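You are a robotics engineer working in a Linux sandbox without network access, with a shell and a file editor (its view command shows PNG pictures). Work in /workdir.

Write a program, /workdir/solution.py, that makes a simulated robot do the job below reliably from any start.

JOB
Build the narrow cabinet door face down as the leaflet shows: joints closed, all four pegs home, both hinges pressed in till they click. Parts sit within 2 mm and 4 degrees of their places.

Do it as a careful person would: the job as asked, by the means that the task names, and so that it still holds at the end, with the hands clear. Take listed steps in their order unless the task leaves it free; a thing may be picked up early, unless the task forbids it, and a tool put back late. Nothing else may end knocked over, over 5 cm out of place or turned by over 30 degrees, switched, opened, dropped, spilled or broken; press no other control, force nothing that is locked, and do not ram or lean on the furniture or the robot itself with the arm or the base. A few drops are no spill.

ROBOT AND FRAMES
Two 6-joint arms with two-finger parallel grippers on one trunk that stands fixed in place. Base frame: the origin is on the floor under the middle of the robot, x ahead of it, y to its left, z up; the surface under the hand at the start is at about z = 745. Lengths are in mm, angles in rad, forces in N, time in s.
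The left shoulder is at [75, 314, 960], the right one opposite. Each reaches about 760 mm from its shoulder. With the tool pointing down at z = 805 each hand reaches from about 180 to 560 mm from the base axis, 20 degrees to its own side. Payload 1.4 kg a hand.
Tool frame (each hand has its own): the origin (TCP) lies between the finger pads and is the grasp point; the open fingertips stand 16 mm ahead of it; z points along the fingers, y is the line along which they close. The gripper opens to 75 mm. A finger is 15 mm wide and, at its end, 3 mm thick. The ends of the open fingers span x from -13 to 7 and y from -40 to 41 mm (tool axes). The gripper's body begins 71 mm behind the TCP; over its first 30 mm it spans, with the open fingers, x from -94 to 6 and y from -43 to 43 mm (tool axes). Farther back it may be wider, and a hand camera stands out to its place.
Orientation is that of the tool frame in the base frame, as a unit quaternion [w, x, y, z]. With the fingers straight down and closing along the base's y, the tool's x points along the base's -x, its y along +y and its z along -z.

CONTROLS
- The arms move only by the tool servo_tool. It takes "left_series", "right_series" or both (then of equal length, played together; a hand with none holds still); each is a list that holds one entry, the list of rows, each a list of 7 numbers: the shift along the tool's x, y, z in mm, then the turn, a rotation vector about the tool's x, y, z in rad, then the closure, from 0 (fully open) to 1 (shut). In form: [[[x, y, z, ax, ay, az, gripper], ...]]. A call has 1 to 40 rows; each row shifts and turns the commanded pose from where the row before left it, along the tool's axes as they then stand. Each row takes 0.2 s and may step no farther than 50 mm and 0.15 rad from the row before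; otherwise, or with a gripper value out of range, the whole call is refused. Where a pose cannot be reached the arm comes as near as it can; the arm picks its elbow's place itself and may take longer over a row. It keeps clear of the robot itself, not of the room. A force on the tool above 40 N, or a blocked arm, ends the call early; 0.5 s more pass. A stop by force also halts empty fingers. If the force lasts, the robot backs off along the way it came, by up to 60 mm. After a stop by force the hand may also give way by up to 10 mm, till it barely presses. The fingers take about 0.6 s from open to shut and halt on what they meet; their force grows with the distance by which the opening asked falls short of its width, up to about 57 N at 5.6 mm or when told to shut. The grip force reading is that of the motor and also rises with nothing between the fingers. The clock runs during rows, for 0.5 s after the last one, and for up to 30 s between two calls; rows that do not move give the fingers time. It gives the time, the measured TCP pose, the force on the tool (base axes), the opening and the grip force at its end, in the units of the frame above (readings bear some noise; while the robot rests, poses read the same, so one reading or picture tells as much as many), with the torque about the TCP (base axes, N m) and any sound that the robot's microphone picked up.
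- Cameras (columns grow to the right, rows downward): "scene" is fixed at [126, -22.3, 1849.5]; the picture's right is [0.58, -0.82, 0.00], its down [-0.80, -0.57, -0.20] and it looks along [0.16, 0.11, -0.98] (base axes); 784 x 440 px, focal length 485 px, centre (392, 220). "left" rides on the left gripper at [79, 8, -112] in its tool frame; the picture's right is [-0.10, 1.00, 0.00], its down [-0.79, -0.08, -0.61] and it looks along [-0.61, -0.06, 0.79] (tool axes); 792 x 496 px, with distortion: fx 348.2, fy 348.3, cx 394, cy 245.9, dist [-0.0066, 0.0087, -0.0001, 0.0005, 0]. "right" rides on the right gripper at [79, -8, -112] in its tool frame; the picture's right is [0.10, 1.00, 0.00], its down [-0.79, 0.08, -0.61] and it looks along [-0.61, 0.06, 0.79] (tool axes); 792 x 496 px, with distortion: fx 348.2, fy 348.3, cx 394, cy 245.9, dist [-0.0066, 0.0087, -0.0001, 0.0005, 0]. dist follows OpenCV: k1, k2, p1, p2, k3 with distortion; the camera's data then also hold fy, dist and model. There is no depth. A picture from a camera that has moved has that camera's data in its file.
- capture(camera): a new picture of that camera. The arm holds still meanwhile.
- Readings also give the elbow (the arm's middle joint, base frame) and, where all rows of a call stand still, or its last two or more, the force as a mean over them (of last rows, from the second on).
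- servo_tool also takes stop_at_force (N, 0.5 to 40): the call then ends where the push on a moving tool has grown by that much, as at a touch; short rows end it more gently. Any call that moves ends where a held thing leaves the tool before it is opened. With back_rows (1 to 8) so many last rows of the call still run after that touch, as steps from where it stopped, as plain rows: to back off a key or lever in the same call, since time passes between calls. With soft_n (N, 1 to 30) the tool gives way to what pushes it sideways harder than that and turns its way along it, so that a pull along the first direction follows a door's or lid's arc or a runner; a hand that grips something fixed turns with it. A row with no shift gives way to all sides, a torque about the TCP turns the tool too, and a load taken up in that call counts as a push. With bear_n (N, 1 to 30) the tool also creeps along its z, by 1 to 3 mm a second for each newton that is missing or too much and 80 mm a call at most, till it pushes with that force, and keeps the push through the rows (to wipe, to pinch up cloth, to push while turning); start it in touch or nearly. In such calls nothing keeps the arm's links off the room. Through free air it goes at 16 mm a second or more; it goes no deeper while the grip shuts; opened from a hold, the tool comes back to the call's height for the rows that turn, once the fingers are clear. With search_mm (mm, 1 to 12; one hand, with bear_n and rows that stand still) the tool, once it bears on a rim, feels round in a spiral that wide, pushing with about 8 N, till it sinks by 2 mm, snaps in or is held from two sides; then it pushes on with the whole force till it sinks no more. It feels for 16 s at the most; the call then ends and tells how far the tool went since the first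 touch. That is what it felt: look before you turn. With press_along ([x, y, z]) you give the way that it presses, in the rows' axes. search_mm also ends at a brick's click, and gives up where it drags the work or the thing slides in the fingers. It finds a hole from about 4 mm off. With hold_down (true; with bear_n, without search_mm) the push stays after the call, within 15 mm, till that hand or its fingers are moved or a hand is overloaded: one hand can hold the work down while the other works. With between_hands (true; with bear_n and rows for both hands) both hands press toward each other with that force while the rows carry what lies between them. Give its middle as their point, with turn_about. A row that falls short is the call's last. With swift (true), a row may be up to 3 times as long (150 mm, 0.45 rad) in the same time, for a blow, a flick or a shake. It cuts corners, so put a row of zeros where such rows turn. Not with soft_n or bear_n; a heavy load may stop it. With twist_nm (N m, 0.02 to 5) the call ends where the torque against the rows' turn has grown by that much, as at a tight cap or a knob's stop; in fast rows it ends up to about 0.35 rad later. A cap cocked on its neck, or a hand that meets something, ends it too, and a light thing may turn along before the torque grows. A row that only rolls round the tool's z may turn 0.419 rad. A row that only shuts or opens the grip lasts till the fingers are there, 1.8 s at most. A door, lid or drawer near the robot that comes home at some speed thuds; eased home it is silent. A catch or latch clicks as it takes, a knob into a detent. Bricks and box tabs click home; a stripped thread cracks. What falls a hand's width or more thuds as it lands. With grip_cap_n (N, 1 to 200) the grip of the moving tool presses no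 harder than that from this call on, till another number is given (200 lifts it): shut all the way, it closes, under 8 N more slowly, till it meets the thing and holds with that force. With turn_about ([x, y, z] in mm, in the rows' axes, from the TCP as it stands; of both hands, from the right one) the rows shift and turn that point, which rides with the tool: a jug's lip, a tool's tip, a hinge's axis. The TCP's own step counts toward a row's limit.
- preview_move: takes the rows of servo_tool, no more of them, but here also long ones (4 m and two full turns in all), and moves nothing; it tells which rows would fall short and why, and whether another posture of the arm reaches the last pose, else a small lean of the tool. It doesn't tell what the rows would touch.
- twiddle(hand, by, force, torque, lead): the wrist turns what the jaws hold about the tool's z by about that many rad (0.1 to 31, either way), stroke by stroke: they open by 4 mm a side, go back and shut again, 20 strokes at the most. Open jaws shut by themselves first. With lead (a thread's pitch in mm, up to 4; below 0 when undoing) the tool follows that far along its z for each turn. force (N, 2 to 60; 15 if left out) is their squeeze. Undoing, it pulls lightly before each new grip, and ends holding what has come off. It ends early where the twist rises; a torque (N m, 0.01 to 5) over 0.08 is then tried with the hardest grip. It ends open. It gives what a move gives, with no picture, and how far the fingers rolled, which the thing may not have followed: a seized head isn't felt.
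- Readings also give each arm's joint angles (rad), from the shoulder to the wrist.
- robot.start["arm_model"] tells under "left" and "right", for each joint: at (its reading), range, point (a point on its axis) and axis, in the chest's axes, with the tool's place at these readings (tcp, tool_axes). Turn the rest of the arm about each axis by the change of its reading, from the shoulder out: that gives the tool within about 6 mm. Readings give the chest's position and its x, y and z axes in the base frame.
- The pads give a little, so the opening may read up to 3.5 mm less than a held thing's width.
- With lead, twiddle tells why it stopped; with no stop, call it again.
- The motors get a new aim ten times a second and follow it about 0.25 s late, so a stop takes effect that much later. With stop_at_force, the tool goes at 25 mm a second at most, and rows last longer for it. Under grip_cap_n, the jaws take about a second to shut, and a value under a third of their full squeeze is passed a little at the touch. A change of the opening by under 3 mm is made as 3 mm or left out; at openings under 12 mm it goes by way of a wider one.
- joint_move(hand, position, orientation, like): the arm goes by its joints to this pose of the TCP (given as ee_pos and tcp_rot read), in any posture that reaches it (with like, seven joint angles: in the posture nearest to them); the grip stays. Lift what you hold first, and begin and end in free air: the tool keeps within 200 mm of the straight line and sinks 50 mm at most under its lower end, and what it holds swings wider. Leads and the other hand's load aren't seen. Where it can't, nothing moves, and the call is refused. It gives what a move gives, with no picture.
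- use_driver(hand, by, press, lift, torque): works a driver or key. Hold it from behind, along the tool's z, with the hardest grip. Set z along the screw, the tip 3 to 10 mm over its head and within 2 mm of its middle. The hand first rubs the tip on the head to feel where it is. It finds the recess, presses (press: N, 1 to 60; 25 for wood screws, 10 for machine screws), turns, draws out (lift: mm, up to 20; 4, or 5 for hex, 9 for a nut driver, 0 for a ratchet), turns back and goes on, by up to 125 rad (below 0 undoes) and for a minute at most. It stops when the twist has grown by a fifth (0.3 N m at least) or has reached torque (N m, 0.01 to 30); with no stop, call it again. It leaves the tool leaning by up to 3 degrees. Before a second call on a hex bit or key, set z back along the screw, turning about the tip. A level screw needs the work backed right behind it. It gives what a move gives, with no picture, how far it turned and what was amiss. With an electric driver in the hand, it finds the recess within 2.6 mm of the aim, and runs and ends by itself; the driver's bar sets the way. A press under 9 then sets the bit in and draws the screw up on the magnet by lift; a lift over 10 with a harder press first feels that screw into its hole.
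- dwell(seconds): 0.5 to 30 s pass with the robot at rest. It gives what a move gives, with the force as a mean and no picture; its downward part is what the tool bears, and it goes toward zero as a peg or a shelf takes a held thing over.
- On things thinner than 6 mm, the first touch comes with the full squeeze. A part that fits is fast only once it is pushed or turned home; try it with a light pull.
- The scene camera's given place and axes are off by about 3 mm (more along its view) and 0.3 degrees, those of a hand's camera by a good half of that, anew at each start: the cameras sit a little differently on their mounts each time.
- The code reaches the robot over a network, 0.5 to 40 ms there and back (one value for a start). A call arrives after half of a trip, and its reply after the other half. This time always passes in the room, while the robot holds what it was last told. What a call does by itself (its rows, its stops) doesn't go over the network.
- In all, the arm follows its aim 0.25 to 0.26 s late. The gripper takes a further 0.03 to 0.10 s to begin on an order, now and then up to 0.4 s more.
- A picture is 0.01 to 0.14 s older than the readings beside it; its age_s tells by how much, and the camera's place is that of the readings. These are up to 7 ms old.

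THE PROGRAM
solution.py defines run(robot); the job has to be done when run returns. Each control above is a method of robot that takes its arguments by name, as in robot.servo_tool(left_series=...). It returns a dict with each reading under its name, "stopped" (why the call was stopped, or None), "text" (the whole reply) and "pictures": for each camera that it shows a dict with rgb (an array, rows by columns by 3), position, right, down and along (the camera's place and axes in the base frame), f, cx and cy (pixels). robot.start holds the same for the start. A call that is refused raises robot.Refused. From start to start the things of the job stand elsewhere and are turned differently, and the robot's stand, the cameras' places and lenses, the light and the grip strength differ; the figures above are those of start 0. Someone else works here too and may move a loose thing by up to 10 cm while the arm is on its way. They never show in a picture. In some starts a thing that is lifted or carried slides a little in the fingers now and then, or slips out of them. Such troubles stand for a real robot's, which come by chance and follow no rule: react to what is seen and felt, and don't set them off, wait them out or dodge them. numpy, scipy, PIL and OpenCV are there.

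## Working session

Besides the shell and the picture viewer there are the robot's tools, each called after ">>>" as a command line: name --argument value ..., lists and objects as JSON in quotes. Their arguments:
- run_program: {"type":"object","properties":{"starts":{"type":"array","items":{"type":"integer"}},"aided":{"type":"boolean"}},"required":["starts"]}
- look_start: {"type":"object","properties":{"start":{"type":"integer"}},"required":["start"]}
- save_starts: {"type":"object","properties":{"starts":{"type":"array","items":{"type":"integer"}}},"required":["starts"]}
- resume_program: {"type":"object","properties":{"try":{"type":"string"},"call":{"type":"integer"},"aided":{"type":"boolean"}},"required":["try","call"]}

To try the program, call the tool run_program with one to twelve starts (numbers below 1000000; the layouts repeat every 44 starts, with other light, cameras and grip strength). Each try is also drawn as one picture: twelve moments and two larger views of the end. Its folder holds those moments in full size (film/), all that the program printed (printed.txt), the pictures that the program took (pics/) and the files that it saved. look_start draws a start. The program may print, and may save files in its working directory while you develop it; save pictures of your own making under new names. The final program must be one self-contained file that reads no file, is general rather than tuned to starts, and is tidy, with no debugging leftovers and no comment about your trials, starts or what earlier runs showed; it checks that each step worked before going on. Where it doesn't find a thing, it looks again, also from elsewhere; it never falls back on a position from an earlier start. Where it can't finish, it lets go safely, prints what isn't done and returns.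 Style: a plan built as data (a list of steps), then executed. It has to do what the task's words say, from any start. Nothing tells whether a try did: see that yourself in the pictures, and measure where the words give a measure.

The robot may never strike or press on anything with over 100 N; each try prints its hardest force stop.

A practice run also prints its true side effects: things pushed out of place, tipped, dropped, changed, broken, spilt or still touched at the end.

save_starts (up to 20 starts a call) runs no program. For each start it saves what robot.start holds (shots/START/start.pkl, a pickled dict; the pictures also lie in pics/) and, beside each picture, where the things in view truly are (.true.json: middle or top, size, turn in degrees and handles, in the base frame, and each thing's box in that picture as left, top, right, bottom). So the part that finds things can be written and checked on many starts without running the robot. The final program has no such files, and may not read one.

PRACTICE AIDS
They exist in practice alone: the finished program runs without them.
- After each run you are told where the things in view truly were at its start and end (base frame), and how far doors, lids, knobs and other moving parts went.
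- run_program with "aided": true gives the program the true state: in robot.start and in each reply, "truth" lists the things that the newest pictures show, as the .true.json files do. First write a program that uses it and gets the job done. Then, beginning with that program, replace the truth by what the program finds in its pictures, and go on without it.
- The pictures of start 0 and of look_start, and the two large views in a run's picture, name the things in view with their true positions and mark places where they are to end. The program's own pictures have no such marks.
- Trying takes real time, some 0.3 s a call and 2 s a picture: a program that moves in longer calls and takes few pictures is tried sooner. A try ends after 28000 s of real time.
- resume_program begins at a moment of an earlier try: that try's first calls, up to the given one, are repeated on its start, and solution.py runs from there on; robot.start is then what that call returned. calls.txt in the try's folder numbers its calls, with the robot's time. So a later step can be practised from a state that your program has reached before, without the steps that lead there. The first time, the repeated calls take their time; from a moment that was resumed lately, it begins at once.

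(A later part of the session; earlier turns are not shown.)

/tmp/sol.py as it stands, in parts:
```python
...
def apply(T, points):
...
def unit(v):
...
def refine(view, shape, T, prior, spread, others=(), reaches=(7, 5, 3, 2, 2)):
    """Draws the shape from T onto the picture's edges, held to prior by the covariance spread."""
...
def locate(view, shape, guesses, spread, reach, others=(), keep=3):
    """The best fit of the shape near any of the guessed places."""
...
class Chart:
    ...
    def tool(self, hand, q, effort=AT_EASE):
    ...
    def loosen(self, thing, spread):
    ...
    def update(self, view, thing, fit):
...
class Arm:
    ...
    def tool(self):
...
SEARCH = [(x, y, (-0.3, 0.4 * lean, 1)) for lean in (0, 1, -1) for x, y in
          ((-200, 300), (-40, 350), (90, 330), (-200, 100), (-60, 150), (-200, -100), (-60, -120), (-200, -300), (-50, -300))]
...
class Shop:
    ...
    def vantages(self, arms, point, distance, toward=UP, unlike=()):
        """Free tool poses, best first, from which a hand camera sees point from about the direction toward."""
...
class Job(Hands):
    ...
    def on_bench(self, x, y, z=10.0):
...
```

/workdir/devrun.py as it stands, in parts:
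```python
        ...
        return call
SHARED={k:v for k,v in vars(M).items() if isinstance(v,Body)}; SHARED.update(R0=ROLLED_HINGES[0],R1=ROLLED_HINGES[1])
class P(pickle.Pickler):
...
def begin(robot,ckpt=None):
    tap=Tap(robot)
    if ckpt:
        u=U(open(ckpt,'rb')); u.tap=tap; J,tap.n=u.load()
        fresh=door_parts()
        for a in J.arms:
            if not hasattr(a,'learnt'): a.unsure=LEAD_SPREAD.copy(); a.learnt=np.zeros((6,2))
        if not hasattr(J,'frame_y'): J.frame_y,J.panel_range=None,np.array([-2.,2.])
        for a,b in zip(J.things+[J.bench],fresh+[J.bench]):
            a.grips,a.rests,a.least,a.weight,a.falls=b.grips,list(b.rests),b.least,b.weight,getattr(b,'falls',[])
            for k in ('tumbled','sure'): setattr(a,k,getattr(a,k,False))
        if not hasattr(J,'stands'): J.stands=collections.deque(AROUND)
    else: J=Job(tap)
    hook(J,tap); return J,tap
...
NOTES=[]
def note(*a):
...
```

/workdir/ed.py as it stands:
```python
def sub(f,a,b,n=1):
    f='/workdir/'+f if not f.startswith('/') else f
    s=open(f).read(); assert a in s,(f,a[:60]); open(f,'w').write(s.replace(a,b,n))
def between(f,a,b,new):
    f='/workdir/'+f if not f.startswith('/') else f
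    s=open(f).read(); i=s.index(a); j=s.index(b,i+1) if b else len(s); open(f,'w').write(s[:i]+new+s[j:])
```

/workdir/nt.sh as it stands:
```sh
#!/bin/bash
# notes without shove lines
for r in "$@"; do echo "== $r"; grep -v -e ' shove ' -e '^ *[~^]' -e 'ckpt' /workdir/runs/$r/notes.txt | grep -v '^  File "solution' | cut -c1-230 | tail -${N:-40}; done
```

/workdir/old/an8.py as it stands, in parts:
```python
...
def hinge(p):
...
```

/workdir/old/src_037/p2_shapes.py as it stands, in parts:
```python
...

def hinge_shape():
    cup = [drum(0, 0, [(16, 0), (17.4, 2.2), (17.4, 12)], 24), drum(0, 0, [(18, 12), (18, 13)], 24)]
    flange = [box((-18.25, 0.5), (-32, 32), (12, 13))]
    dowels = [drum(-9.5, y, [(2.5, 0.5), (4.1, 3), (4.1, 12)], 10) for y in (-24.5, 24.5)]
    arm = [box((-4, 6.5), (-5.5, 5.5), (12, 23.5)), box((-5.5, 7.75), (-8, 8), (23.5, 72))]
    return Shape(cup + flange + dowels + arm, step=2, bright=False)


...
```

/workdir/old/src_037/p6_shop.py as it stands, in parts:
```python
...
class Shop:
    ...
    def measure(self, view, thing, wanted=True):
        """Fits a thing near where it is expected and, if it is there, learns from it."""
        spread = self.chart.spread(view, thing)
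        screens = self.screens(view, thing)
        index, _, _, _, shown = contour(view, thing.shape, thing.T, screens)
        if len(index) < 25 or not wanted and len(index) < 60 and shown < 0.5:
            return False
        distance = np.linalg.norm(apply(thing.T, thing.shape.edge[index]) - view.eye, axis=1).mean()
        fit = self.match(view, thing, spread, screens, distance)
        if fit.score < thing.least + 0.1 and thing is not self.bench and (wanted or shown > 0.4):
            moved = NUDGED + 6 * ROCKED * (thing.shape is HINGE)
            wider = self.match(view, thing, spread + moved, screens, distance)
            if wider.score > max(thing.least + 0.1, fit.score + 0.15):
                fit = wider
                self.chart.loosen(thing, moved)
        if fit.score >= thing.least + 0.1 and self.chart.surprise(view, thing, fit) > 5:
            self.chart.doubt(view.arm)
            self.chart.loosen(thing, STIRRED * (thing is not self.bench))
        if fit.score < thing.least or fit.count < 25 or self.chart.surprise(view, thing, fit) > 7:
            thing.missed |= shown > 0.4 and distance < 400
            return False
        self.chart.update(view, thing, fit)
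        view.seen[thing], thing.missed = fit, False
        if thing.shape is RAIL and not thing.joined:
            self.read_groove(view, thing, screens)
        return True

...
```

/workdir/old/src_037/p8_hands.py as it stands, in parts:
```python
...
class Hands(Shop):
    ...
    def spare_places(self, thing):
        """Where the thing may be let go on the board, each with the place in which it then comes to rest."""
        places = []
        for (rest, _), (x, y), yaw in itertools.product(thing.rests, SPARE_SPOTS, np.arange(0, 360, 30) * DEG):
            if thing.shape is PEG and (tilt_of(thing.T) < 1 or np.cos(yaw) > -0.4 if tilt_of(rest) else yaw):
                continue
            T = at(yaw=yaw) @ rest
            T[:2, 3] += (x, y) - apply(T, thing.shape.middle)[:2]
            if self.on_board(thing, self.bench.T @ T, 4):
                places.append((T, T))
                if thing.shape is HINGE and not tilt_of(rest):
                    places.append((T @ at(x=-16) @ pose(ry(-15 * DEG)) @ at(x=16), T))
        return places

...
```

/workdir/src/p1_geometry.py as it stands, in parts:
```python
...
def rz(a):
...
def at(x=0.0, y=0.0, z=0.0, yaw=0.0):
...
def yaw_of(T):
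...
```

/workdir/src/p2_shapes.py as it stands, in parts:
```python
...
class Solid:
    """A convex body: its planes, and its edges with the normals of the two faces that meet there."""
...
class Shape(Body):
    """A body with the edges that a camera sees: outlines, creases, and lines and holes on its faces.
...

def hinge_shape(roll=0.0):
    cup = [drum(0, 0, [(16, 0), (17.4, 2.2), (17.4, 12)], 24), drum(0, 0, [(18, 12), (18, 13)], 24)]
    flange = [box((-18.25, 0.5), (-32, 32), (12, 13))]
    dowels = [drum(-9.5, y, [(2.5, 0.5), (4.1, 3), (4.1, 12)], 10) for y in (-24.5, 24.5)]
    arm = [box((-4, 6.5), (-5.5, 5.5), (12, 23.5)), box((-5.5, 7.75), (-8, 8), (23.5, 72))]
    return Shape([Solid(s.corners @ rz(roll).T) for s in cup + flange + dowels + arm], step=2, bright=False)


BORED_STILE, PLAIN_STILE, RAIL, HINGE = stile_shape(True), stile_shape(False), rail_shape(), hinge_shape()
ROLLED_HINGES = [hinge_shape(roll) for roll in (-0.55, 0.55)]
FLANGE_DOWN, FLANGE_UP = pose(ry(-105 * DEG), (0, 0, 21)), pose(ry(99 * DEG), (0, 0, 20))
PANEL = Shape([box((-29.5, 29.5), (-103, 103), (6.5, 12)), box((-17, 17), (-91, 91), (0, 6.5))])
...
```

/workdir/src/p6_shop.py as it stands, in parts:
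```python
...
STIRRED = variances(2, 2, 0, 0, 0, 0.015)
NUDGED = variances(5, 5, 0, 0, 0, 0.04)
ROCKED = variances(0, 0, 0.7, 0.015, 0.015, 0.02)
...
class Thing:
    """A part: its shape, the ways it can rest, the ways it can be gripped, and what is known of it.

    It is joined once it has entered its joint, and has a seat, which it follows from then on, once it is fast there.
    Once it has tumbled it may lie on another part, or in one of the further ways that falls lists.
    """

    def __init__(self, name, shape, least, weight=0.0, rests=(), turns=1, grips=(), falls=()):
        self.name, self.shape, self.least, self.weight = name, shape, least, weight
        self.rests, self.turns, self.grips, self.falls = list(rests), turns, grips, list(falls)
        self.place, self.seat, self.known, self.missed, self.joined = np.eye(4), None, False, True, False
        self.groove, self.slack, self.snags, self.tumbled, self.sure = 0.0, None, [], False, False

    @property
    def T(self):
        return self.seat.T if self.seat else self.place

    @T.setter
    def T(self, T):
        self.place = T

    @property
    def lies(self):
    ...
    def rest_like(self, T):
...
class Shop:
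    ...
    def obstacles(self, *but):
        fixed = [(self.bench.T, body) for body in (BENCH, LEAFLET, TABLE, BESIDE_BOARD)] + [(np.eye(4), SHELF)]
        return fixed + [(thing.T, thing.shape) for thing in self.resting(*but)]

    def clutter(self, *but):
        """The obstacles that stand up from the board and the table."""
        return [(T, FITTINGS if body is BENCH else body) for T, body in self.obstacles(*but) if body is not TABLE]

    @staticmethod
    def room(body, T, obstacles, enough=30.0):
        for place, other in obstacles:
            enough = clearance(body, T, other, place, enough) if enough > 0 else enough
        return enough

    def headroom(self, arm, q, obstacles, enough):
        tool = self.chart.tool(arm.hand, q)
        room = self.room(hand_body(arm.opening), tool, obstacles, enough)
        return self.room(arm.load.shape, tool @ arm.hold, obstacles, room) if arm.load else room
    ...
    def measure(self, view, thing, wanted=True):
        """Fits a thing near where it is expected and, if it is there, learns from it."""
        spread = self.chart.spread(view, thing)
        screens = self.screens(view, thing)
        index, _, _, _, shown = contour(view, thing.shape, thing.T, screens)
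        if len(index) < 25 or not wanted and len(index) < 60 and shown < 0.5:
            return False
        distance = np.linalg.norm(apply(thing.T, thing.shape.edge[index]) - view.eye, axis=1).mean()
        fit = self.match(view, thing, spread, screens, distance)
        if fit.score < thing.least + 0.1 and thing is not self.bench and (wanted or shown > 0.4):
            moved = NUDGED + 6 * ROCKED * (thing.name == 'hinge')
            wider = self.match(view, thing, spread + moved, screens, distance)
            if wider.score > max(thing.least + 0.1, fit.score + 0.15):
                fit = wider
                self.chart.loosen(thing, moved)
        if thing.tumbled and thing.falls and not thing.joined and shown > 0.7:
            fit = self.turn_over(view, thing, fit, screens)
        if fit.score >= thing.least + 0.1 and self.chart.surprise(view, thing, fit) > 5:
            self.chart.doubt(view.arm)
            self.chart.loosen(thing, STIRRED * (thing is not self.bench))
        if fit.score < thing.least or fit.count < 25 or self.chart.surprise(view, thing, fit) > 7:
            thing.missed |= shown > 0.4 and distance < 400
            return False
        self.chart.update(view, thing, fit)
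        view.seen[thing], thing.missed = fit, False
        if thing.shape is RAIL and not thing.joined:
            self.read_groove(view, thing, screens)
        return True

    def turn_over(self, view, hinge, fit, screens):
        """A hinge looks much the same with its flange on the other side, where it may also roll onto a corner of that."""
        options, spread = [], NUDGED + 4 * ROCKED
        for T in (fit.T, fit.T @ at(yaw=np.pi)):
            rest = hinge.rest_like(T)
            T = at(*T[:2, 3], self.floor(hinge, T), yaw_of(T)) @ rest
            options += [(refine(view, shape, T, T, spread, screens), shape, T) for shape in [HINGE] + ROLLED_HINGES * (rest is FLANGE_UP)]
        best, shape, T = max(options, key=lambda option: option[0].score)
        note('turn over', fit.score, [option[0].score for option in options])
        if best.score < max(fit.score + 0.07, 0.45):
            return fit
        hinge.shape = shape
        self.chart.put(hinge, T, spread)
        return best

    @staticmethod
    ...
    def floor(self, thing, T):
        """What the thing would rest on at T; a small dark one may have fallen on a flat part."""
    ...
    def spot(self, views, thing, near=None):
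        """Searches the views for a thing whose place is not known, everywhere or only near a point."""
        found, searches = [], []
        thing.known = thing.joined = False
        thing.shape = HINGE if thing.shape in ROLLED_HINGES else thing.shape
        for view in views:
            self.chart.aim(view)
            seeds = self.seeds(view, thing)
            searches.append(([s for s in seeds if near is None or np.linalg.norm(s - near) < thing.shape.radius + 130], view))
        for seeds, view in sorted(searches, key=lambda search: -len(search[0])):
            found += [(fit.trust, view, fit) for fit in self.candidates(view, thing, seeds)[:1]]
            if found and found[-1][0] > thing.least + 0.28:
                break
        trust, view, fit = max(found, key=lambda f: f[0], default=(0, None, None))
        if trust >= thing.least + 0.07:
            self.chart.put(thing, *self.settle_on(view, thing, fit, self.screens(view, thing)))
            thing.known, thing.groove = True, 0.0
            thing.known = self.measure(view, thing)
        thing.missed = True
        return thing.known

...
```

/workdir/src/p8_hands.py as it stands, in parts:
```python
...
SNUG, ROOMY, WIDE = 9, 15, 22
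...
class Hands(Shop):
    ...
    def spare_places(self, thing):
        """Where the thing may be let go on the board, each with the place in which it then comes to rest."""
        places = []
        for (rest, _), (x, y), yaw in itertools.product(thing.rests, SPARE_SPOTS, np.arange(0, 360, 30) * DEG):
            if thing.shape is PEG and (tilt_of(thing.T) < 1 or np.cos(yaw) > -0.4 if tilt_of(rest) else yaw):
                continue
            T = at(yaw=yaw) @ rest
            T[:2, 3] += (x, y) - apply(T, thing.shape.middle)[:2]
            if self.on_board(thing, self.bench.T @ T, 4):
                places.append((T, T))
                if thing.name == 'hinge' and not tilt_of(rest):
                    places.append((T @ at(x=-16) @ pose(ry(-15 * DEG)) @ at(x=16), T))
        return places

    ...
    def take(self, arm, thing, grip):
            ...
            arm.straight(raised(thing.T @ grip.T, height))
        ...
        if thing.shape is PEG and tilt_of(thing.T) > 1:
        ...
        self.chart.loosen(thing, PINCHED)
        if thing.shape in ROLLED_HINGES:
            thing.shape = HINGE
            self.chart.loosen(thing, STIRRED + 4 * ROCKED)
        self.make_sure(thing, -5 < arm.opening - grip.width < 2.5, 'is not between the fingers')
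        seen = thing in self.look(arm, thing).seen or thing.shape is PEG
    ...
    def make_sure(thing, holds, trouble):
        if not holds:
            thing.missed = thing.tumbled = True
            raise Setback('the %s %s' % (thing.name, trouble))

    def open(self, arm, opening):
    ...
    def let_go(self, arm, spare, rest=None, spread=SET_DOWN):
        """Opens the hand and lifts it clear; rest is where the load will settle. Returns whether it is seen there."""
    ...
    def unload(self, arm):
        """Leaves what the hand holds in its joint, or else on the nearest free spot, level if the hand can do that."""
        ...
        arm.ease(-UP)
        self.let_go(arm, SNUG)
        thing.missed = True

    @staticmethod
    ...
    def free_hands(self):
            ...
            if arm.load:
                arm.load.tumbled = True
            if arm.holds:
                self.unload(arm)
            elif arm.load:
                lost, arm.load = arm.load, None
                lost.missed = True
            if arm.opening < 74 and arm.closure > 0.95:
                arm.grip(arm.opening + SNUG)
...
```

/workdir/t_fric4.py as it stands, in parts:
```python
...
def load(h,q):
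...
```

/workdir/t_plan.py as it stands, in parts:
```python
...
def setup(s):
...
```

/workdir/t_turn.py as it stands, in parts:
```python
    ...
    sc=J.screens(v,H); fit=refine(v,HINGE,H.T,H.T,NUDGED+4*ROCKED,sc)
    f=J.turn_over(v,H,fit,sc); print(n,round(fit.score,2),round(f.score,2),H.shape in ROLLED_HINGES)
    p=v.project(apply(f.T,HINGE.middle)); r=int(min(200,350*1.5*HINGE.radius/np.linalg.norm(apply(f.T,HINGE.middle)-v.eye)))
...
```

View /workdir/v/a.png

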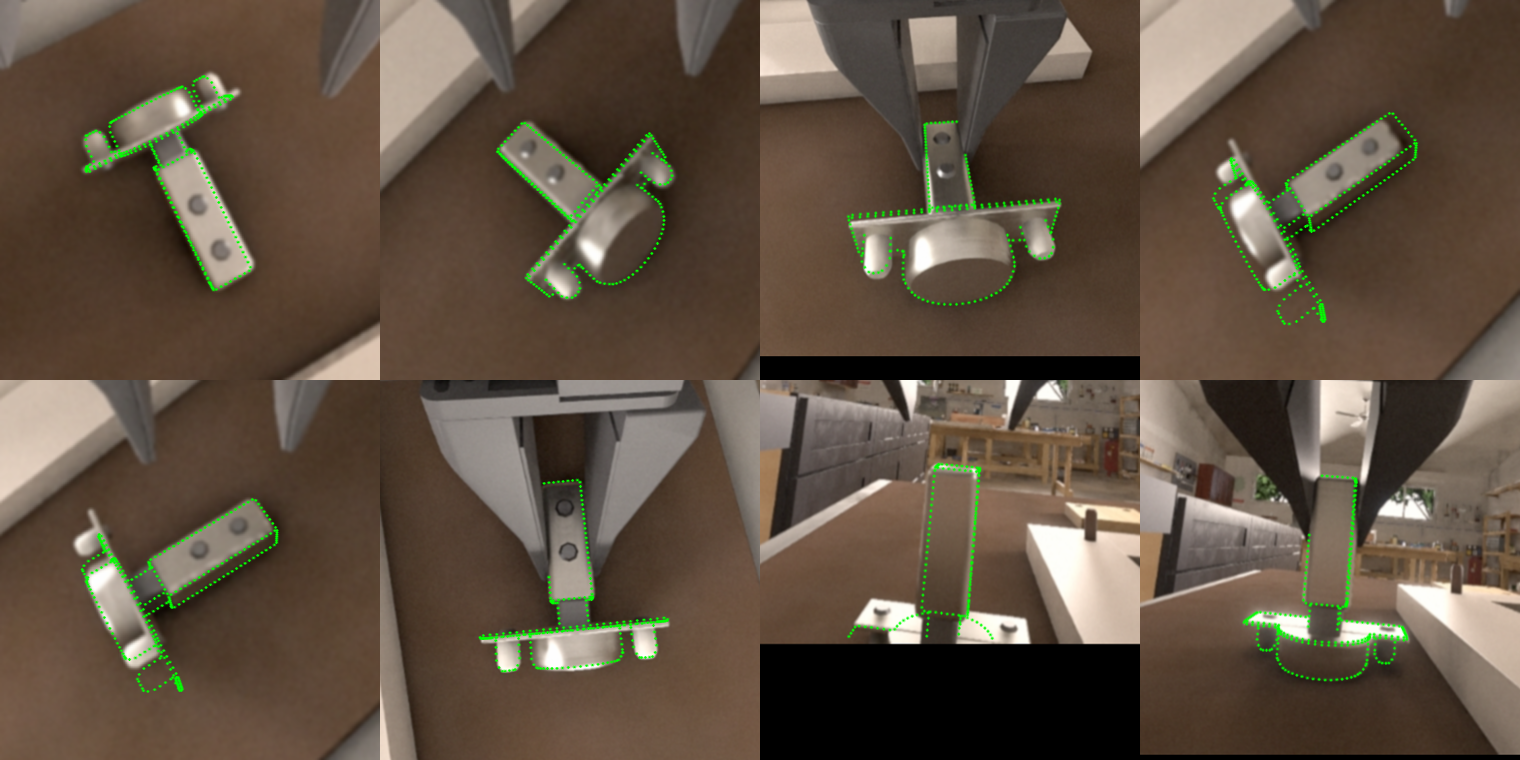

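```bash
cd /workdir; python3 - <<'EOF'
from ed import sub
sub('src/p6_shop.py',"""            options += [(refine(view, shape, T, T, spread, screens), shape, T) for""","""            options += [(locate(view, shape, [T], spread, 16, screens, 2), shape, T) for""")
sub('src/p6_shop.py',"""        hinge.shape = shape
        self.chart.put(hinge, T, spread)
        return best
""","""        hinge.shape = shape
        self.chart.put(hinge, T, spread)
        return best
""")
EOF
cat >> t_turn.py <<'EOF'
print(NOTES[-8:])
EOF
python3 t_turn.py 037_start29 s9 692 702 711 735 737 747 750 769 | tr ']' '\n' | cut -c1-200
```

```text
692 0.63 0.63 False
702 0.44 0.67 False
711 0.35 0.68 False
735 0.37 0.53 True
737 0.44 0.7 False
747 0.53 0.62 False
750 0.53 0.64 False
769 0.48 0.6 False
['[571
 turn over 0.63 [np.float64(0.6292055241125555), np.float64(0.698065875108591), np.float64(0.5541712438384429), np.float64(0.540512038393042)
', '[571
 turn over 0.44 [np.float64(0.44354351566574984), np.float64(0.6669829563716103), np.float64(0.34082087590069743), np.float64(0.37733778956783975)
', '[571
 turn over 0.35 [np.float64(0.3430757304860357), np.float64(0.6821430689667695), np.float64(0.26958910730598), np.float64(0.29777494448408753)
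', '[571
 turn over 0.37 [np.float64(0.46215048643361756), np.float64(0.5205675198560016), np.float64(0.5294190920859182), np.float64(0.4597011988408386)
', '[571
 turn over 0.44 [np.float64(0.4549587199356196), np.float64(0.7004964860463918), np.float64(0.44011191266244754), np.float64(0.3736148703999982)
', '[571
 turn over 0.53 [np.float64(0.4758008203427088), np.float64(0.6183061051244498), np.float64(0.5678460205241427), np.float64(0.58092015960938)
', '[571
 turn over 0.53 [np.float64(0.4825833821143308), np.float64(0.6380267415494545), np.float64(0.47990418824904757), np.float64(0.47296824253286884)
', '[571
 turn over 0.48 [np.float64(0.597312353382594), np.float64(0.519654020637683)
'
```

View /workdir/v/a.png

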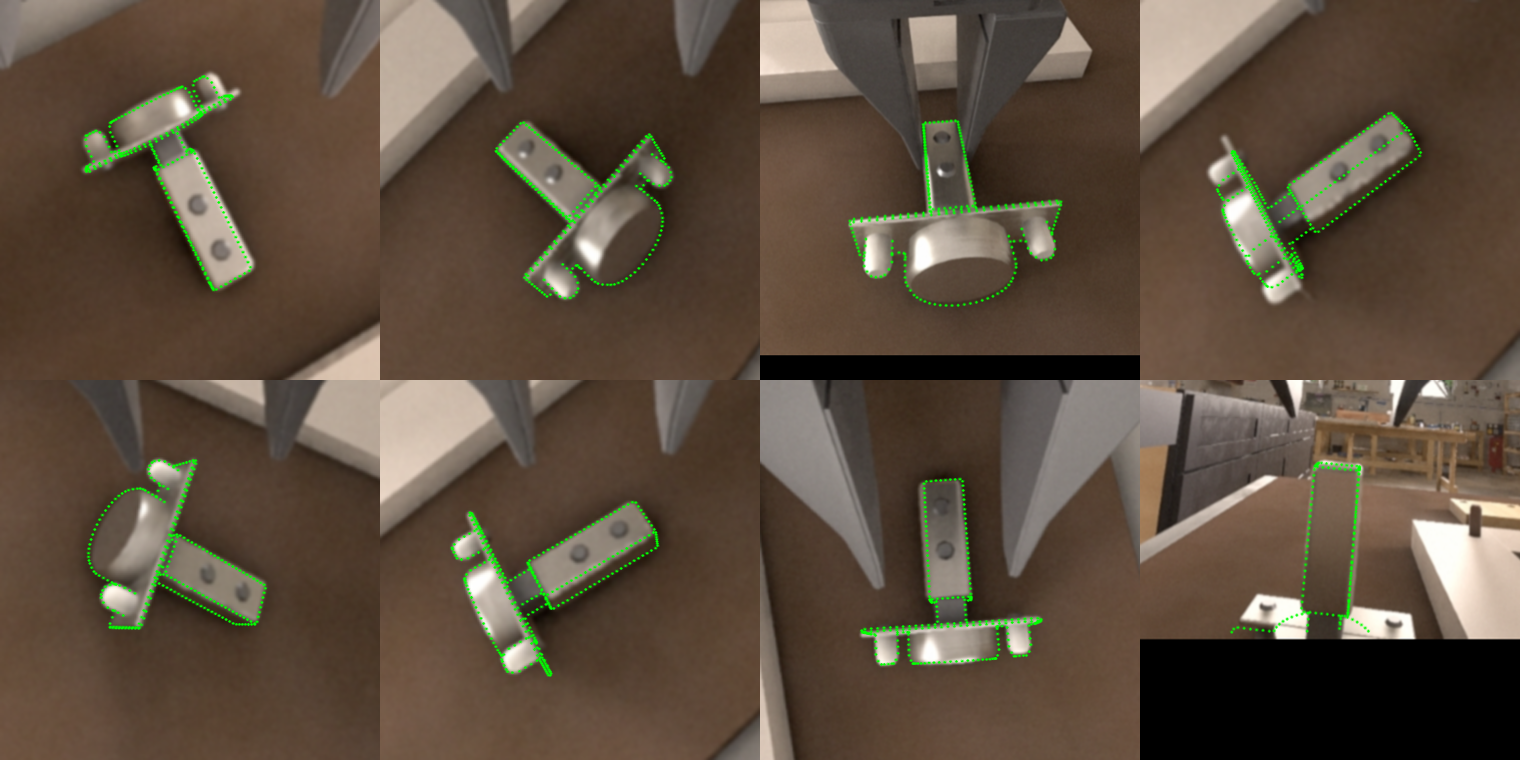

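```bash
cd /workdir; python3 - <<'EOF'
from ed import sub,between
sub('src/p2_shapes.py',"def hinge_shape(roll=0.0):","def hinge_shape():")
sub('src/p2_shapes.py',"return Shape([Solid(s.corners @ rz(roll).T) for s in cup + flange + dowels + arm], step=2, bright=False)","return Shape(cup + flange + dowels + arm, step=2, bright=False)")
sub('src/p2_shapes.py',"ROLLED_HINGES = [hinge_shape(roll) for roll in (-0.55, 0.55)]\n","")
sub('src/p6_shop.py',"(thing.name == 'hinge')","(thing.shape is HINGE)")
sub('src/p8_hands.py',"if thing.name == 'hinge' and","if thing.shape is HINGE and")
sub('src/p6_shop.py',"        thing.shape = HINGE if thing.shape in ROLLED_HINGES else thing.shape\n","")
sub('src/p8_hands.py',"""        if thing.shape in ROLLED_HINGES:
            thing.shape = HINGE
            self.chart.loosen(thing, STIRRED + 4 * ROCKED)
""","")
sub('src/p6_shop.py',"if thing.tumbled and thing.falls and not thing.joined and shown > 0.7:","if thing.shape is HINGE and thing.tumbled and not thing.joined and shown > 0.8:")
between('src/p6_shop.py',"    def turn_over(","    @staticmethod\n    def read_groove",'''    def turn_over(self, view, hinge, fit, screens):
        """A hinge looks much the same with its flange on the other side; turns it about if that fits clearly better."""
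        T, spread = fit.T @ at(yaw=np.pi), NUDGED + 4 * ROCKED
        T = at(*T[:2, 3], self.floor(hinge, T), yaw_of(T)) @ hinge.rest_like(T)
        twin = locate(view, HINGE, [T], spread, 16, screens, 2)
        note('turn over', fit.score, twin.score)
        if twin.score < max(fit.score + 0.08, 0.5):
            return fit
        self.chart.put(hinge, T, spread)
        return twin

''')
sub('devrun.py',"; SHARED.update(R0=ROLLED_HINGES[0],R1=ROLLED_HINGES[1])","")
sub('t_turn.py',",H.shape in ROLLED_HINGES","")
sub('t_turn.py',"print(NOTES[-8:])","")
EOF
python3 t_turn.py 037_start29 s9 692 702 711 735 737 747 750 774 579 597 952 972; cat t_plan.py | head -40; cat stub.py cfg.py
```

```text
692 0.63 0.63
702 0.44 0.67
711 0.35 0.68
735 0.37 0.52
737 0.44 0.7
747 0.53 0.62
750 0.53 0.64
774 0.37 0.59
579 0.61 0.61
597 0.65 0.65
952 0.64 0.64
972 0.7 0.7
"""plans every layout with the true places, teleporting"""
import sys,time
from off import *
from truth import things
from dev import start_of
class R:
    def __init__(s,st): s.start=st
def setup(s):
    J=Job(R(start_of(s))); T=things(s); S=variances(1,1,1,.01,.01,.01)
    bench=[np.array(t['centre'])+(d,0,0) for t in T for k,d in (('layout',13),('bored',0),('leaflet',-150)) if k in t['name']][0]; B=at(bench[0],bench[1],754)
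    J.chart.put(J.bench,B,S); J.bench.known=True; J.chart.put(J.bored,B@at(5),S); J.bored.known=True
    for key,ths in (('plain',[J.plain]),('panel',[J.panel]),('rail',J.rails),('hinge',J.hinges)):
        for th,t in zip(ths,[t for t in T if key in t['name']]): J.chart.put(th,truth_pose(t),S); th.known=True
    for p,(x,y) in zip(J.pegs,PEG_STORE): J.chart.put(p,B@at(x,y),S); p.known=True
    return J
def go(J,th,goals,final=None):
    if not th.known: return '?'
    out=''
    for k in range(5):
        c,a,g,tg,fin=J.choose(th,goals,3)
        if a is None: out+='FAIL(%s t%d y%d)'%(J.in_door(th.T)[:2,3].round(),tilt_of(th.T)/DEG,yaw_of(th.T)/DEG); tg=goals[0]; break
        out+=a.hand[0]
        if fin: out+='%d'%(np.arccos(-(tg[-1].T@g.T)[2,2])/DEG); break
        th.T=tg[1].T
    th.T=(final or tg[-1]).T; th.joined=True; return out
def near(J,c,seat): return min([t for t in c if not t.joined],key=lambda t:np.linalg.norm(J.off(t,seat)[:2]) if t.known else 1e9)
for s in map(int,sys.argv[1:] if __name__=="__main__" else []):
    J=setup(s); t=time.process_time(); out=[]
    for side in (1,-1):
        seat=J.rail_seat(side); out.append(go(J,near(J,J.rails,seat),[[seat.moved(-32,-2*side),seat]]))
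    out.append(go(J,J.panel,[[Place(J.bored,at(x,0,0,yaw)) for x in (-110,-72)] for yaw in (0,np.pi)],Place(J.bored,at(-50))))
    out.append(go(J,J.plain,[[Place(J.bored,at(x,0,0,np.pi)) for x in (-132,-122)]],Place(J.bored,at(-100,0,0,np.pi)))); out.append('|')
    if not J.plain.known: J.chart.put(J.plain,J.bored.T@at(-100,0,0,np.pi),np.eye(6)); J.plain.known=True
    for step in PLAN[5:9]:
        seat=J.peg_seat(*step.args); goals=[[Place(seat.base,seat.offset@at(z=z,yaw=yaw*DEG)) for z in (20,0)] for yaw in range(0,360,15)]
        out.append(go(J,min([p for p in J.pegs if not p.joined],key=lambda p:J.choose(p,goals,3)[0]),goals))
    out.append('|')
    for side in (1,-1):
        seat=J.hinge_seat(side); goals=[[seat.moved(z=15),seat]]
        out.append(go(J,min([p for p in J.hinges if not p.joined],key=lambda p:J.choose(p,goals,3)[0] if p.known else 1e9),goals))
import sys; sys.path.insert(0,'/workdir')
from devrun import *
import cfg
def run(robot):
    J,tap=begin(robot,cfg.CKPT)
    try:
        if cfg.CKPT: J.survey=None; del J.survey; type(J).survey=lambda s: None; J.tries.clear()
        if hasattr(cfg,'setup'): cfg.setup(J)
        left=J.execute([s for k,s in enumerate(PLAN) if k in cfg.STEPS])
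        note('END',[s.name for s in left],'time',tap.time,'cpu',time.process_time())
    except Exception: note(traceback.format_exc())
    finally: end()
CKPT=None; STEPS=range(12)
```

```bash
cd /workdir; echo "CKPT=None; STEPS=[0,9,10]" > cfg.py; cp stub.py solution.py; python3 build.py /tmp/sol.py; python3 - <<'EOF'
from t_plan import *
J=setup(23)
for x,y,tw in SEARCH[9:13]:
    v=next(J.vantages(J.arms,J.on_bench(x,y),290,toward=unit(np.array(tw))),None)
    if v: T=J.chart.tool(v[0].hand,v[1]); print(x,y,v[0].hand,apply(T,J.chart.mount[v[0].hand][:3,3]).round(),J.on_bench(x,y))
    else: print(x,y,None)
EOF
python3 t_plan.py 23 0 21 2>&1 | tail -3
```

```text
2300 lines
-255 300 left [331. 273. 989.] [196. 396. 764.]
-255 120 right [269.  61. 998.] [196. 216. 764.]
-255 -120 left [300. 112. 998.] [196. -24. 764.]
-255 -300 left [317. -83. 998.] [ 196. -204.  764.]
23 [451.  96.] ll10 rr10 r19 l0 | l0 l19 l10 l0 | ll10 lrl29 45s
0 [501.  46.] l0 r10 r19 ll0 | l10 l29 l19 l0 | l19 llr40 40s
21 [550.  -4.] rl19 rr19 r19 lr19 | l19 lr19 l40 l19 | rl40 rlr40 37s
```

>>> run_program --starts '[23,21,0]' --aided true

```text
start 23: the program ran to its end; ended at 588 s after 262 calls; force stops 0; side effects: none; picture: runs/038_start23/film.png
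truly, at the start (base frame, mm): bored stile middle [451.0, 96.0, 763.0], turned -90.0 degrees; plain stile middle [422.0, 501.0, 763.0], turned 169.0 degrees; door rail middle [260.0, -139.0, 763.0], turned -90.0 degrees; door rail middle [237.0, 7.0, 763.0], turned 26.0 degrees; raised door panel middle [405.0, -189.0, 760.0], turned -90.0 degrees; walnut peg middle [401.0, 376.0, 772.0], turned -90.0 degrees; walnut peg middle [401.0, 331.0, 772.0], turned -90.0 degrees; walnut peg middle [451.0, 376.0, 772.0], turned -90.0 degrees; walnut peg middle [451.0, 331.0, 772.0], turned -90.0 degrees; press-in hinge middle [190.0, 268.0, 760.0], turned 87.0 degrees; press-in hinge middle [332.0, 381.0, 766.0], turned 86.0 degrees; door layout board middle [438.0, 96.0, 756.0], turned -90.0 degrees; cabinet door leaflet middle [601.0, 96.0, 887.0], turned -90.0 degrees
truly, at the end (base frame, mm): bored stile middle [450.0, 95.0, 763.0], turned -90.0 degrees; plain stile middle [422.0, 501.0, 763.0], turned 169.0 degrees; door rail middle [260.0, -139.0, 763.0], turned -90.0 degrees; door rail middle [237.0, 7.0, 763.0], turned 26.0 degrees; raised door panel middle [405.0, -189.0, 760.0], turned -90.0 degrees; walnut peg middle [401.0, 376.0, 772.0], turned -90.0 degrees; walnut peg middle [401.0, 331.0, 772.0], turned -90.0 degrees; walnut peg middle [451.0, 376.0, 772.0], turned -90.0 degrees; walnut peg middle [451.0, 331.0, 772.0], turned -90.0 degrees; press-in hinge middle [453.0, 157.0, 798.0], turned -90.0 degrees; press-in hinge middle [453.0, 33.0, 798.0], turned -90.0 degrees; folded orange t-shirt middle [354.0, -481.0, 774.0], turned -89.0 degrees; folded orange t-shirt middle [362.0, -478.0, 754.0], turned -91.0 degrees; door layout board middle [438.0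, 96.0, 756.0], turned -90.0 degrees; cabinet door leaflet middle [601.0, 96.0, 887.0], turned -90.0 degrees
Setback: the left arm was stopped: stopped in row 9 (left hand): the held thing left the tool; the commanded pose is now the measured one
Setback: the hinge has dodged the fingers
Setback: the left arm was stopped: stopped in row 14 (left hand): the held thing left the tool; the commanded pose is now the measured one

start 21: the program ran to its end; ended at 380 s after 192 calls; force stops 0; side effects: none; picture: runs/038_start21/film.png
truly, at the start (base frame, mm): bored stile middle [550.0, -4.0, 763.0], turned -90.0 degrees; plain stile middle [481.0, 383.0, 763.0], turned -14.0 degrees; door rail middle [332.0, -178.0, 763.0], turned -46.0 degrees; door rail middle [322.0, -302.0, 763.0], turned -61.0 degrees; raised door panel middle [505.0, -289.0, 760.0], turned -90.0 degrees; walnut peg middle [500.0, 276.0, 772.0], turned -90.0 degrees; walnut peg middle [500.0, 231.0, 772.0], turned -90.0 degrees; walnut peg middle [550.0, 276.0, 772.0], turned -90.0 degrees; walnut peg middle [550.0, 231.0, 772.0], turned -90.0 degrees; press-in hinge middle [276.0, 144.0, 760.0], turned -92.0 degrees; press-in hinge middle [354.0, 255.0, 766.0], turned -9.0 degrees; door layout board middle [538.0, -4.0, 756.0], turned -90.0 degrees
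truly, at the end (base frame, mm): bored stile middle [552.0, -4.0, 763.0], turned -90.0 degrees; plain stile middle [481.0, 383.0, 763.0], turned -14.0 degrees; door rail middle [332.0, -178.0, 763.0], turned -46.0 degrees; door rail middle [322.0, -302.0, 763.0], turned -61.0 degrees; raised door panel middle [506.0, -289.0, 760.0], turned -90.0 degrees; walnut peg middle [501.0, 231.0, 772.0], turned -90.0 degrees; walnut peg middle [551.0, 276.0, 772.0], turned -90.0 degrees; walnut peg middle [551.0, 231.0, 772.0], turned -90.0 degrees; press-in hinge middle [555.0, -66.0, 798.0], turned -90.0 degrees; press-in hinge middle [555.0, 58.0, 798.0], turned -90.0 degrees; folded orange t-shirt middle [454.0, -581.0, 774.0], turned -89.0 degrees; folded orange t-shirt middle [463.0, -578.0, 754.0], turned -91.0 degrees

start 0: the program ran to its end; ended at 368 s after 199 calls; force stops 0; side effects: none; picture: runs/038_start0/film.png
truly, at the start (base frame, mm): bored stile middle [501.0, 46.0, 763.0], turned -90.0 degrees; plain stile middle [367.0, 427.0, 763.0], turned -6.0 degrees; door rail middle [266.0, -87.0, 763.0], turned -81.0 degrees; door rail middle [310.0, -289.0, 763.0], turned 90.0 degrees; raised door panel middle [455.0, -239.0, 760.0], turned -90.0 degrees; walnut peg middle [451.0, 326.0, 772.0], turned -90.0 degrees; walnut peg middle [451.0, 281.0, 772.0], turned -90.0 degrees; walnut peg middle [501.0, 326.0, 772.0], turned -90.0 degrees; walnut peg middle [501.0, 281.0, 772.0], turned -90.0 degrees; press-in hinge middle [290.0, 304.0, 790.0], turned -90.0 degrees; press-in hinge middle [224.0, 250.0, 760.0], turned -89.0 degrees; door layout board middle [488.0, 46.0, 756.0], turned -90.0 degrees; cabinet door leaflet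 middle [651.0, 46.0, 887.0], turned -90.0 degrees
truly, at the end (base frame, mm): bored stile middle [502.0, 47.0, 763.0], turned -90.0 degrees; plain stile middle [367.0, 427.0, 763.0], turned -6.0 degrees; door rail middle [266.0, -87.0, 763.0], turned -81.0 degrees; door rail middle [310.0, -289.0, 763.0], turned 90.0 degrees; raised door panel middle [455.0, -239.0, 760.0], turned -90.0 degrees; press-in hinge middle [505.0, 109.0, 798.0], turned -90.0 degrees; press-in hinge middle [505.0, -15.0, 798.0], turned -90.0 degrees; folded orange t-shirt middle [404.0, -531.0, 774.0], turned -89.0 degrees; folded orange t-shirt middle [412.0, -528.0, 754.0], turned -91.0 degrees; door layout board middle [488.0, 46.0, 756.0], turned -90.0 degrees
```

```bash
cd /workdir; for s in 23 21 0; do N=60 ./nt.sh 038_start$s | grep -v -e '\] over' -e stooped -e TRUTH -e '\] press' | cut -c1-170; done
```

```text
== 038_start23
[114] turn over 0.66 0.50
[116] turn over 0.63 0.51
[121] turn over 0.47 0.55
[121] took hinge left True 17.30 [  1.63  -0.11  10.75 168.21 -45.54 -40.06]
[121] SETBACK the hinge has dodged the fingers
[124] find hinge True
[126] turn over 0.48 0.62
[126] confirm hinge 0 0.31
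[126] STEP left hinge 3 inf
[126] fetch hinge left 7.80 False [-224.35  139.66   21.32] 104.34 grip [11.61 -0.   60.8 ] [-0.94  0.   -0.34]
[129] turn over 0.62 0.63
[131] turn over 0.58 0.55
[134] turn over 0.66 0.39
[134] took hinge left True 17.30 [ 0.77  0.14 -0.1  -0.55  0.02  0.12]
[144] fetch hinge left 1.01 True [-130.83  -59.5    -0.04] 0.01 grip [-2.66  0.   62.64] [ 0.17  0.   -0.98]
[148] turn over 0.50 0.36
[150] turn over 0.54 0.33
[153] turn over 0.64 0.38
[153] took hinge left True 17.30 [-0.01  0.57 -0.39 -0.07  0.1   0.17]
[155] hold left [ 7.93  0.34 62.59] [ 5.51 -9.06 58.92]
[167] touch [-0.5  -0.03  2.   -0.    0.   -0.  ] [ 8.16  0.3  62.66]
[179] PASSED left hinge
[179] STEP right hinge 1 inf
[179] fetch hinge left 11.37 False [-152.31  288.31   22.92] 103.56 grip [10.1  -0.   38.92] [-0.98  0.    0.17]
[187] took hinge left True 17.30 [ 1.03  0.78  0.46 -0.16  0.01  0.68]
[190] SETBACK the left arm was stopped: stopped in row 14 (left hand): the held thing left the tool; the commanded pose is now the measured one
[194] find hinge True
[196] turn over 0.35 0.36
[196] confirm hinge 0 0.04
[196] turn over 0.62 0.41
[196] unconfirmed hinge True 38.08
[198] turn over 0.65 0.50
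[198] confirm hinge 0.32 0.33
[198] STEP right hinge 2 inf
[198] fetch hinge left 6.88 False [-186.62  215.16   21.  ] 104.90 grip [11.94 -0.   50.91] [-0.98  0.   -0.17]
[201] turn over 0.55 0.40
[203] turn over 0.58 0.48
[206] turn over 0.49 0.38
[206] took hinge left True 17.30 [ 1.27 -0.65 -0.59 -0.17 -0.36  0.23]
[216] fetch hinge right 1.16 True [ -88.78 -118.2    -0.06] 0.00 grip [-4.03  0.   61.11] [ 0.5   0.   -0.87]
[221] turn over 0.49 0.35
[223] turn over 0.44 0.35
[226] turn over 0.59 0.28
[226] took hinge right True 17.30 [ 0.44 -0.34  0.49 -0.12 -0.2   0.46]
[228] hold right [26.95 -0.65 54.12] [ 23.29 -23.18  85.41]
[247] touch [-0.18 -1.36  1.2  -0.    0.01  0.  ] [27.27 -0.67 54.02]
[260] PASSED right hinge
[262] END [] time 588.40 cpu 158.46
== 038_start21
[32] find plain stile True
[34] confirm plain stile 0 0.49
[34] find panel True
[38] confirm panel 0 0.33
[38] find rail True
[40] confirm rail 0 0.29
[40] find hinge True
[44] confirm hinge 0 0.29
[44] PASSED bored stile against the fence
[44] STEP left hinge 1 inf
[44] fetch hinge left 8.02 False [-191.72  292.67   21.03] 105.37 grip [ 9.43  0.   46.61] [-0.94  0.   -0.34]
[52] took hinge left True 17.20 [-0.19 -0.21 -0.11 -0.03  0.17 -0.05]
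[63] fetch hinge left 1.77 True [-129.84  298.39   -0.01] 0.03 grip [-4.49  0.   60.19] [ 0.64  0.   -0.77]
[74] took hinge left True 17.20 [ 0.09 -1.39  0.26 -0.39  0.17 -0.21]
[76] hold left [33.67 -0.04 49.65] [-31.19 -31.01 -86.26]
[99] touch [-0.75 -0.17  3.53 -0.    0.    0.  ] [34.42 -0.12 48.13]
[112] PASSED left hinge
[112] STEP right hinge 1 inf
[112] fetch hinge left 20.95 False [-245.32  144.54   22.93] 117.11 grip [11.32  0.   -3.07] [-0.87  0.    0.5 ]
[120] took hinge left True 33.20 [-0.59  0.34 -0.05 -0.17  0.03 -0.4 ]
[130] fetch hinge left 6.62 False [-132.39  333.37   20.98] 105.04 grip [10.42 -0.   43.89] [-0.94  0.   -0.34]
[139] took hinge left True 17.20 [ 0.5   0.18 -0.41  0.32  0.41 -0.23]
[149] fetch hinge right 1.43 True [-130.21  -59.99   -0.04] 0.05 grip [-4.49  0.   60.19] [ 0.64  0.   -0.77]
[160] took hinge right True 17.20 [-0.08 -0.45 -0.37 -0.32  0.19  0.17]
[162] hold right [36.08  0.14 48.93] [ 32.86 -30.12  87.18]
[177] touch [-1.37  0.12  3.1  -0.    0.01 -0.  ] [36.14  0.05 49.13]
[190] PASSED right hinge
[192] END [] time 379.90 cpu 163.74
== 038_start0
[32] find plain stile True
[34] confirm plain stile 0 0.45
[34] find panel True
[38] confirm panel 0 0.32
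[38] find rail True
[40] confirm rail 0 0.41
[40] PASSED bored stile against the fence
[40] STEP left hinge 1 inf
[40] fetch hinge left 1.89 True [-211.97  258.94    1.12] 4.02 grip [-3.41  0.   61.93] [ 0.34  0.   -0.94]
[50] took hinge left True 17.20 [-0.09  0.53  0.23 -0.31  0.13 -0.21]
[52] hold left [18.    0.6  59.24] [  0.36 -15.82  -0.09]
[76] touch [-0.03 -0.51 11.75  0.    0.   -0.  ] [17.89  0.49 59.25]
[89] touch [-1.97  0.02  4.58  0.01 -0.03 -0.  ] [18.3   0.24 58.54]
[102] PASSED left hinge
[102] STEP right hinge 1 inf
[102] fetch hinge left 21.17 False [-246.54  203.83   23.31] 119.07 grip [11.32  0.   -3.07] [-0.87  0.    0.5 ]
[114] took hinge left True 33.30 [-2.37  0.    0.34 -0.25  1.05  0.22]
[131] fetch hinge left 6.55 False [-188.36   30.3    20.99] 105.00 grip [10.42 -0.   43.89] [-0.94  0.   -0.34]
[140] took hinge left True 17.40 [ 0.19  0.82  0.66  0.06  0.13 -0.2 ]
[151] fetch hinge right 1.35 True [-89.79 -59.09  -0.03] 0.04 grip [-4.49  0.   60.19] [ 0.64  0.   -0.77]
[162] took hinge right True 17.20 [ 0.13 -1.17  1.   -0.06 -0.37 -0.06]
[164] hold right [35.44 -0.37 47.52] [ 31.63 -30.85  84.9 ]
[184] touch [-0.48 -0.64  1.98 -0.    0.   -0.  ] [35.34 -0.26 47.61]
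[195] find rail True
[197] confirm rail 0 0.41
[197] PASSED right hinge
[199] END [] time 368.10 cpu 124.99
```

```bash
cd /workdir; N=200 ./nt.sh 038_start23 | head -36 | cut -c1-170; sed -n 95,108p runs/038_start23/calls.txt | cut -c1-200
```

```text
== 038_start23
[34] find plain stile True
[36] confirm plain stile 0 0.44
[36] find panel True
[40] confirm panel 0 0.24
[40] find rail True
[42] confirm rail 0 0.36
[42] find hinge False
[70] confirm hinge 0 0
[70] unconfirmed hinge False 0.12
[72] confirm hinge 0 0
[72] unconfirmed hinge False 0.04
[74] confirm hinge 0 0.05
[74] unconfirmed hinge False 45.64
[82] confirm hinge 0 0.11
[82] unconfirmed hinge True 84.82
[84] confirm hinge 0.19 0
[84] unconfirmed hinge False 0.04
[86] confirm hinge 0 0
[86] unconfirmed hinge False 0.01
[88] confirm hinge 0 0.01
[88] unconfirmed hinge True 89.94
[90] confirm hinge 0.29 0.19
[90] PASSED bored stile against the fence
[90] STEP left hinge 1 inf
[90] fetch hinge left 6.55 False [-295.17  174.89   18.31] 102.21 grip [10.42 -0.   43.89] [-0.94  0.   -0.34]
[98] took hinge left True 17.30 [ 2.11  0.5  -1.49  0.29 -0.49 -0.04]
[103] SETBACK the left arm was stopped: stopped in row 9 (left hand): the held thing left the tool; the commanded pose is now the measured one
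[107] find hinge True
[109] turn over 0.28 0.23
[109] confirm hinge 0 0
[109] turn over 0.62 0.46
[109] unconfirmed hinge True 68.21
[111] turn over 0.61 0.42
[111] confirm hinge 0.32 0.29
[111] STEP left hinge 2 inf
95 291.9 s capture
96 294.0 s servo_tool
97 295.5 s servo_tool
98 295.6 s capture
99 297.1 s servo_tool
100 298.8 s servo_tool
101 300.2 s servo_tool
102 300.2 s capture
103 302.9 s servo_tool
104 304.1 s servo_tool
105 305.6 s servo_tool
106 307.5 s servo_tool
107 308.3 s joint_move
108 312.3 s servo_tool
```

```bash
cd /workdir; python3 - <<'EOF'
from ed import sub,between
sub('src/p6_shop.py','''        if twin.score < max(fit.score + 0.08, 0.5):
            return fit
        self.chart.put(hinge, T, spread)
''','''        hinge.facing += fit.score - twin.score
        if hinge.facing > -0.08 or twin.score < max(fit.score, 0.5):
            return fit
        hinge.facing = -hinge.facing
        self.chart.put(hinge, T, spread)
''')
sub('src/p6_shop.py',"turns it about if that fits clearly better.","turns it about if that fits better on the whole.")
sub('src/p6_shop.py',"""    Once it has tumbled it may lie on another part, or in one of the further ways that falls lists.
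""","""    Once it has tumbled it may lie on another part, or in one of the further ways that falls lists.
    Its facing is the evidence so far that it does not lie the other way round.
""")
sub('src/p6_shop.py',"""    @property
    def lies(self):""","""    def lose(self):
        self.missed, self.tumbled, self.facing = True, True, 0.0

    @property
    def lies(self):""")
sub('src/p8_hands.py',"thing.missed = thing.tumbled = True","thing.lose()")
sub('src/p8_hands.py',"""            thing.tumbled = True
""","""            thing.lose()
""")
sub('src/p8_hands.py',"""                arm.load.tumbled = True
            if arm.holds:
                self.unload(arm)
            elif arm.load:
                lost, arm.load = arm.load, None
                lost.missed = True
""","""                arm.load.lose()
            if arm.holds:
                self.unload(arm)
            arm.load = None
""")
sub('src/p8_hands.py',"""        self.let_go(arm, SNUG)
        thing.missed = True
""","""        self.let_go(arm, SNUG)
        thing.lose()
""")
import re
for f in ('p6_shop','p9_job'):
    s=open(f'src/{f}.py').read(); s=re.sub(r'(rail|thing|self)\.groove',r'\1.facing',s); open(f'src/{f}.py','w').write(s)
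sub('devrun.py',"for k in ('tumbled','sure')","for k in ('tumbled','sure','facing')")
EOF
grep -n "groove" src/*.py | cut -c1-150; python3 build.py; python3 - <<'EOF'
import ast,builtins,re
src=open('/workdir/solution.py').read(); t=ast.parse(src)
defined=set(dir(builtins))
for n in ast.walk(t):
    if isinstance(n,(ast.FunctionDef,ast.ClassDef)): defined.add(n.name)
    elif isinstance(n,ast.Name) and not isinstance(n.ctx,ast.Load): defined.add(n.id)
    elif isinstance(n,ast.arg): defined.add(n.arg)
    elif isinstance(n,ast.alias): defined.add((n.asname or n.name).split('.')[0])
    elif isinstance(n,ast.ExceptHandler) and n.name: defined.add(n.name)
print('undefined',{n.id for n in ast.walk(t) if isinstance(n,ast.Name) and isinstance(n.ctx,ast.Load)}-defined)
words=re.findall(r'\w+',src); from collections import Counter; C=Counter(words)
print('unused',[d for d in defined-set(dir(builtins)) if C[d]==1]); print('longest',max(map(len,src.splitlines())))
EOF
```

```text
src/p6_shop.py:248:            self.read_groove(view, thing, screens)
src/p6_shop.py:265:    def read_groove(view, rail, screens):
src/p6_shop.py:266:        """A rail's grooved edge has a dark band; turns the rail about if the band is on the other side."""
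2304 lines
undefined set()
unused ['run', 'CAREFUL']
longest 148
```

```bash
cd /workdir; sed -i '/^CAREFUL = /d' src/p8_hands.py; python3 build.py; cp solution.py old/sol_039.py
```

```text
2303 lines
```

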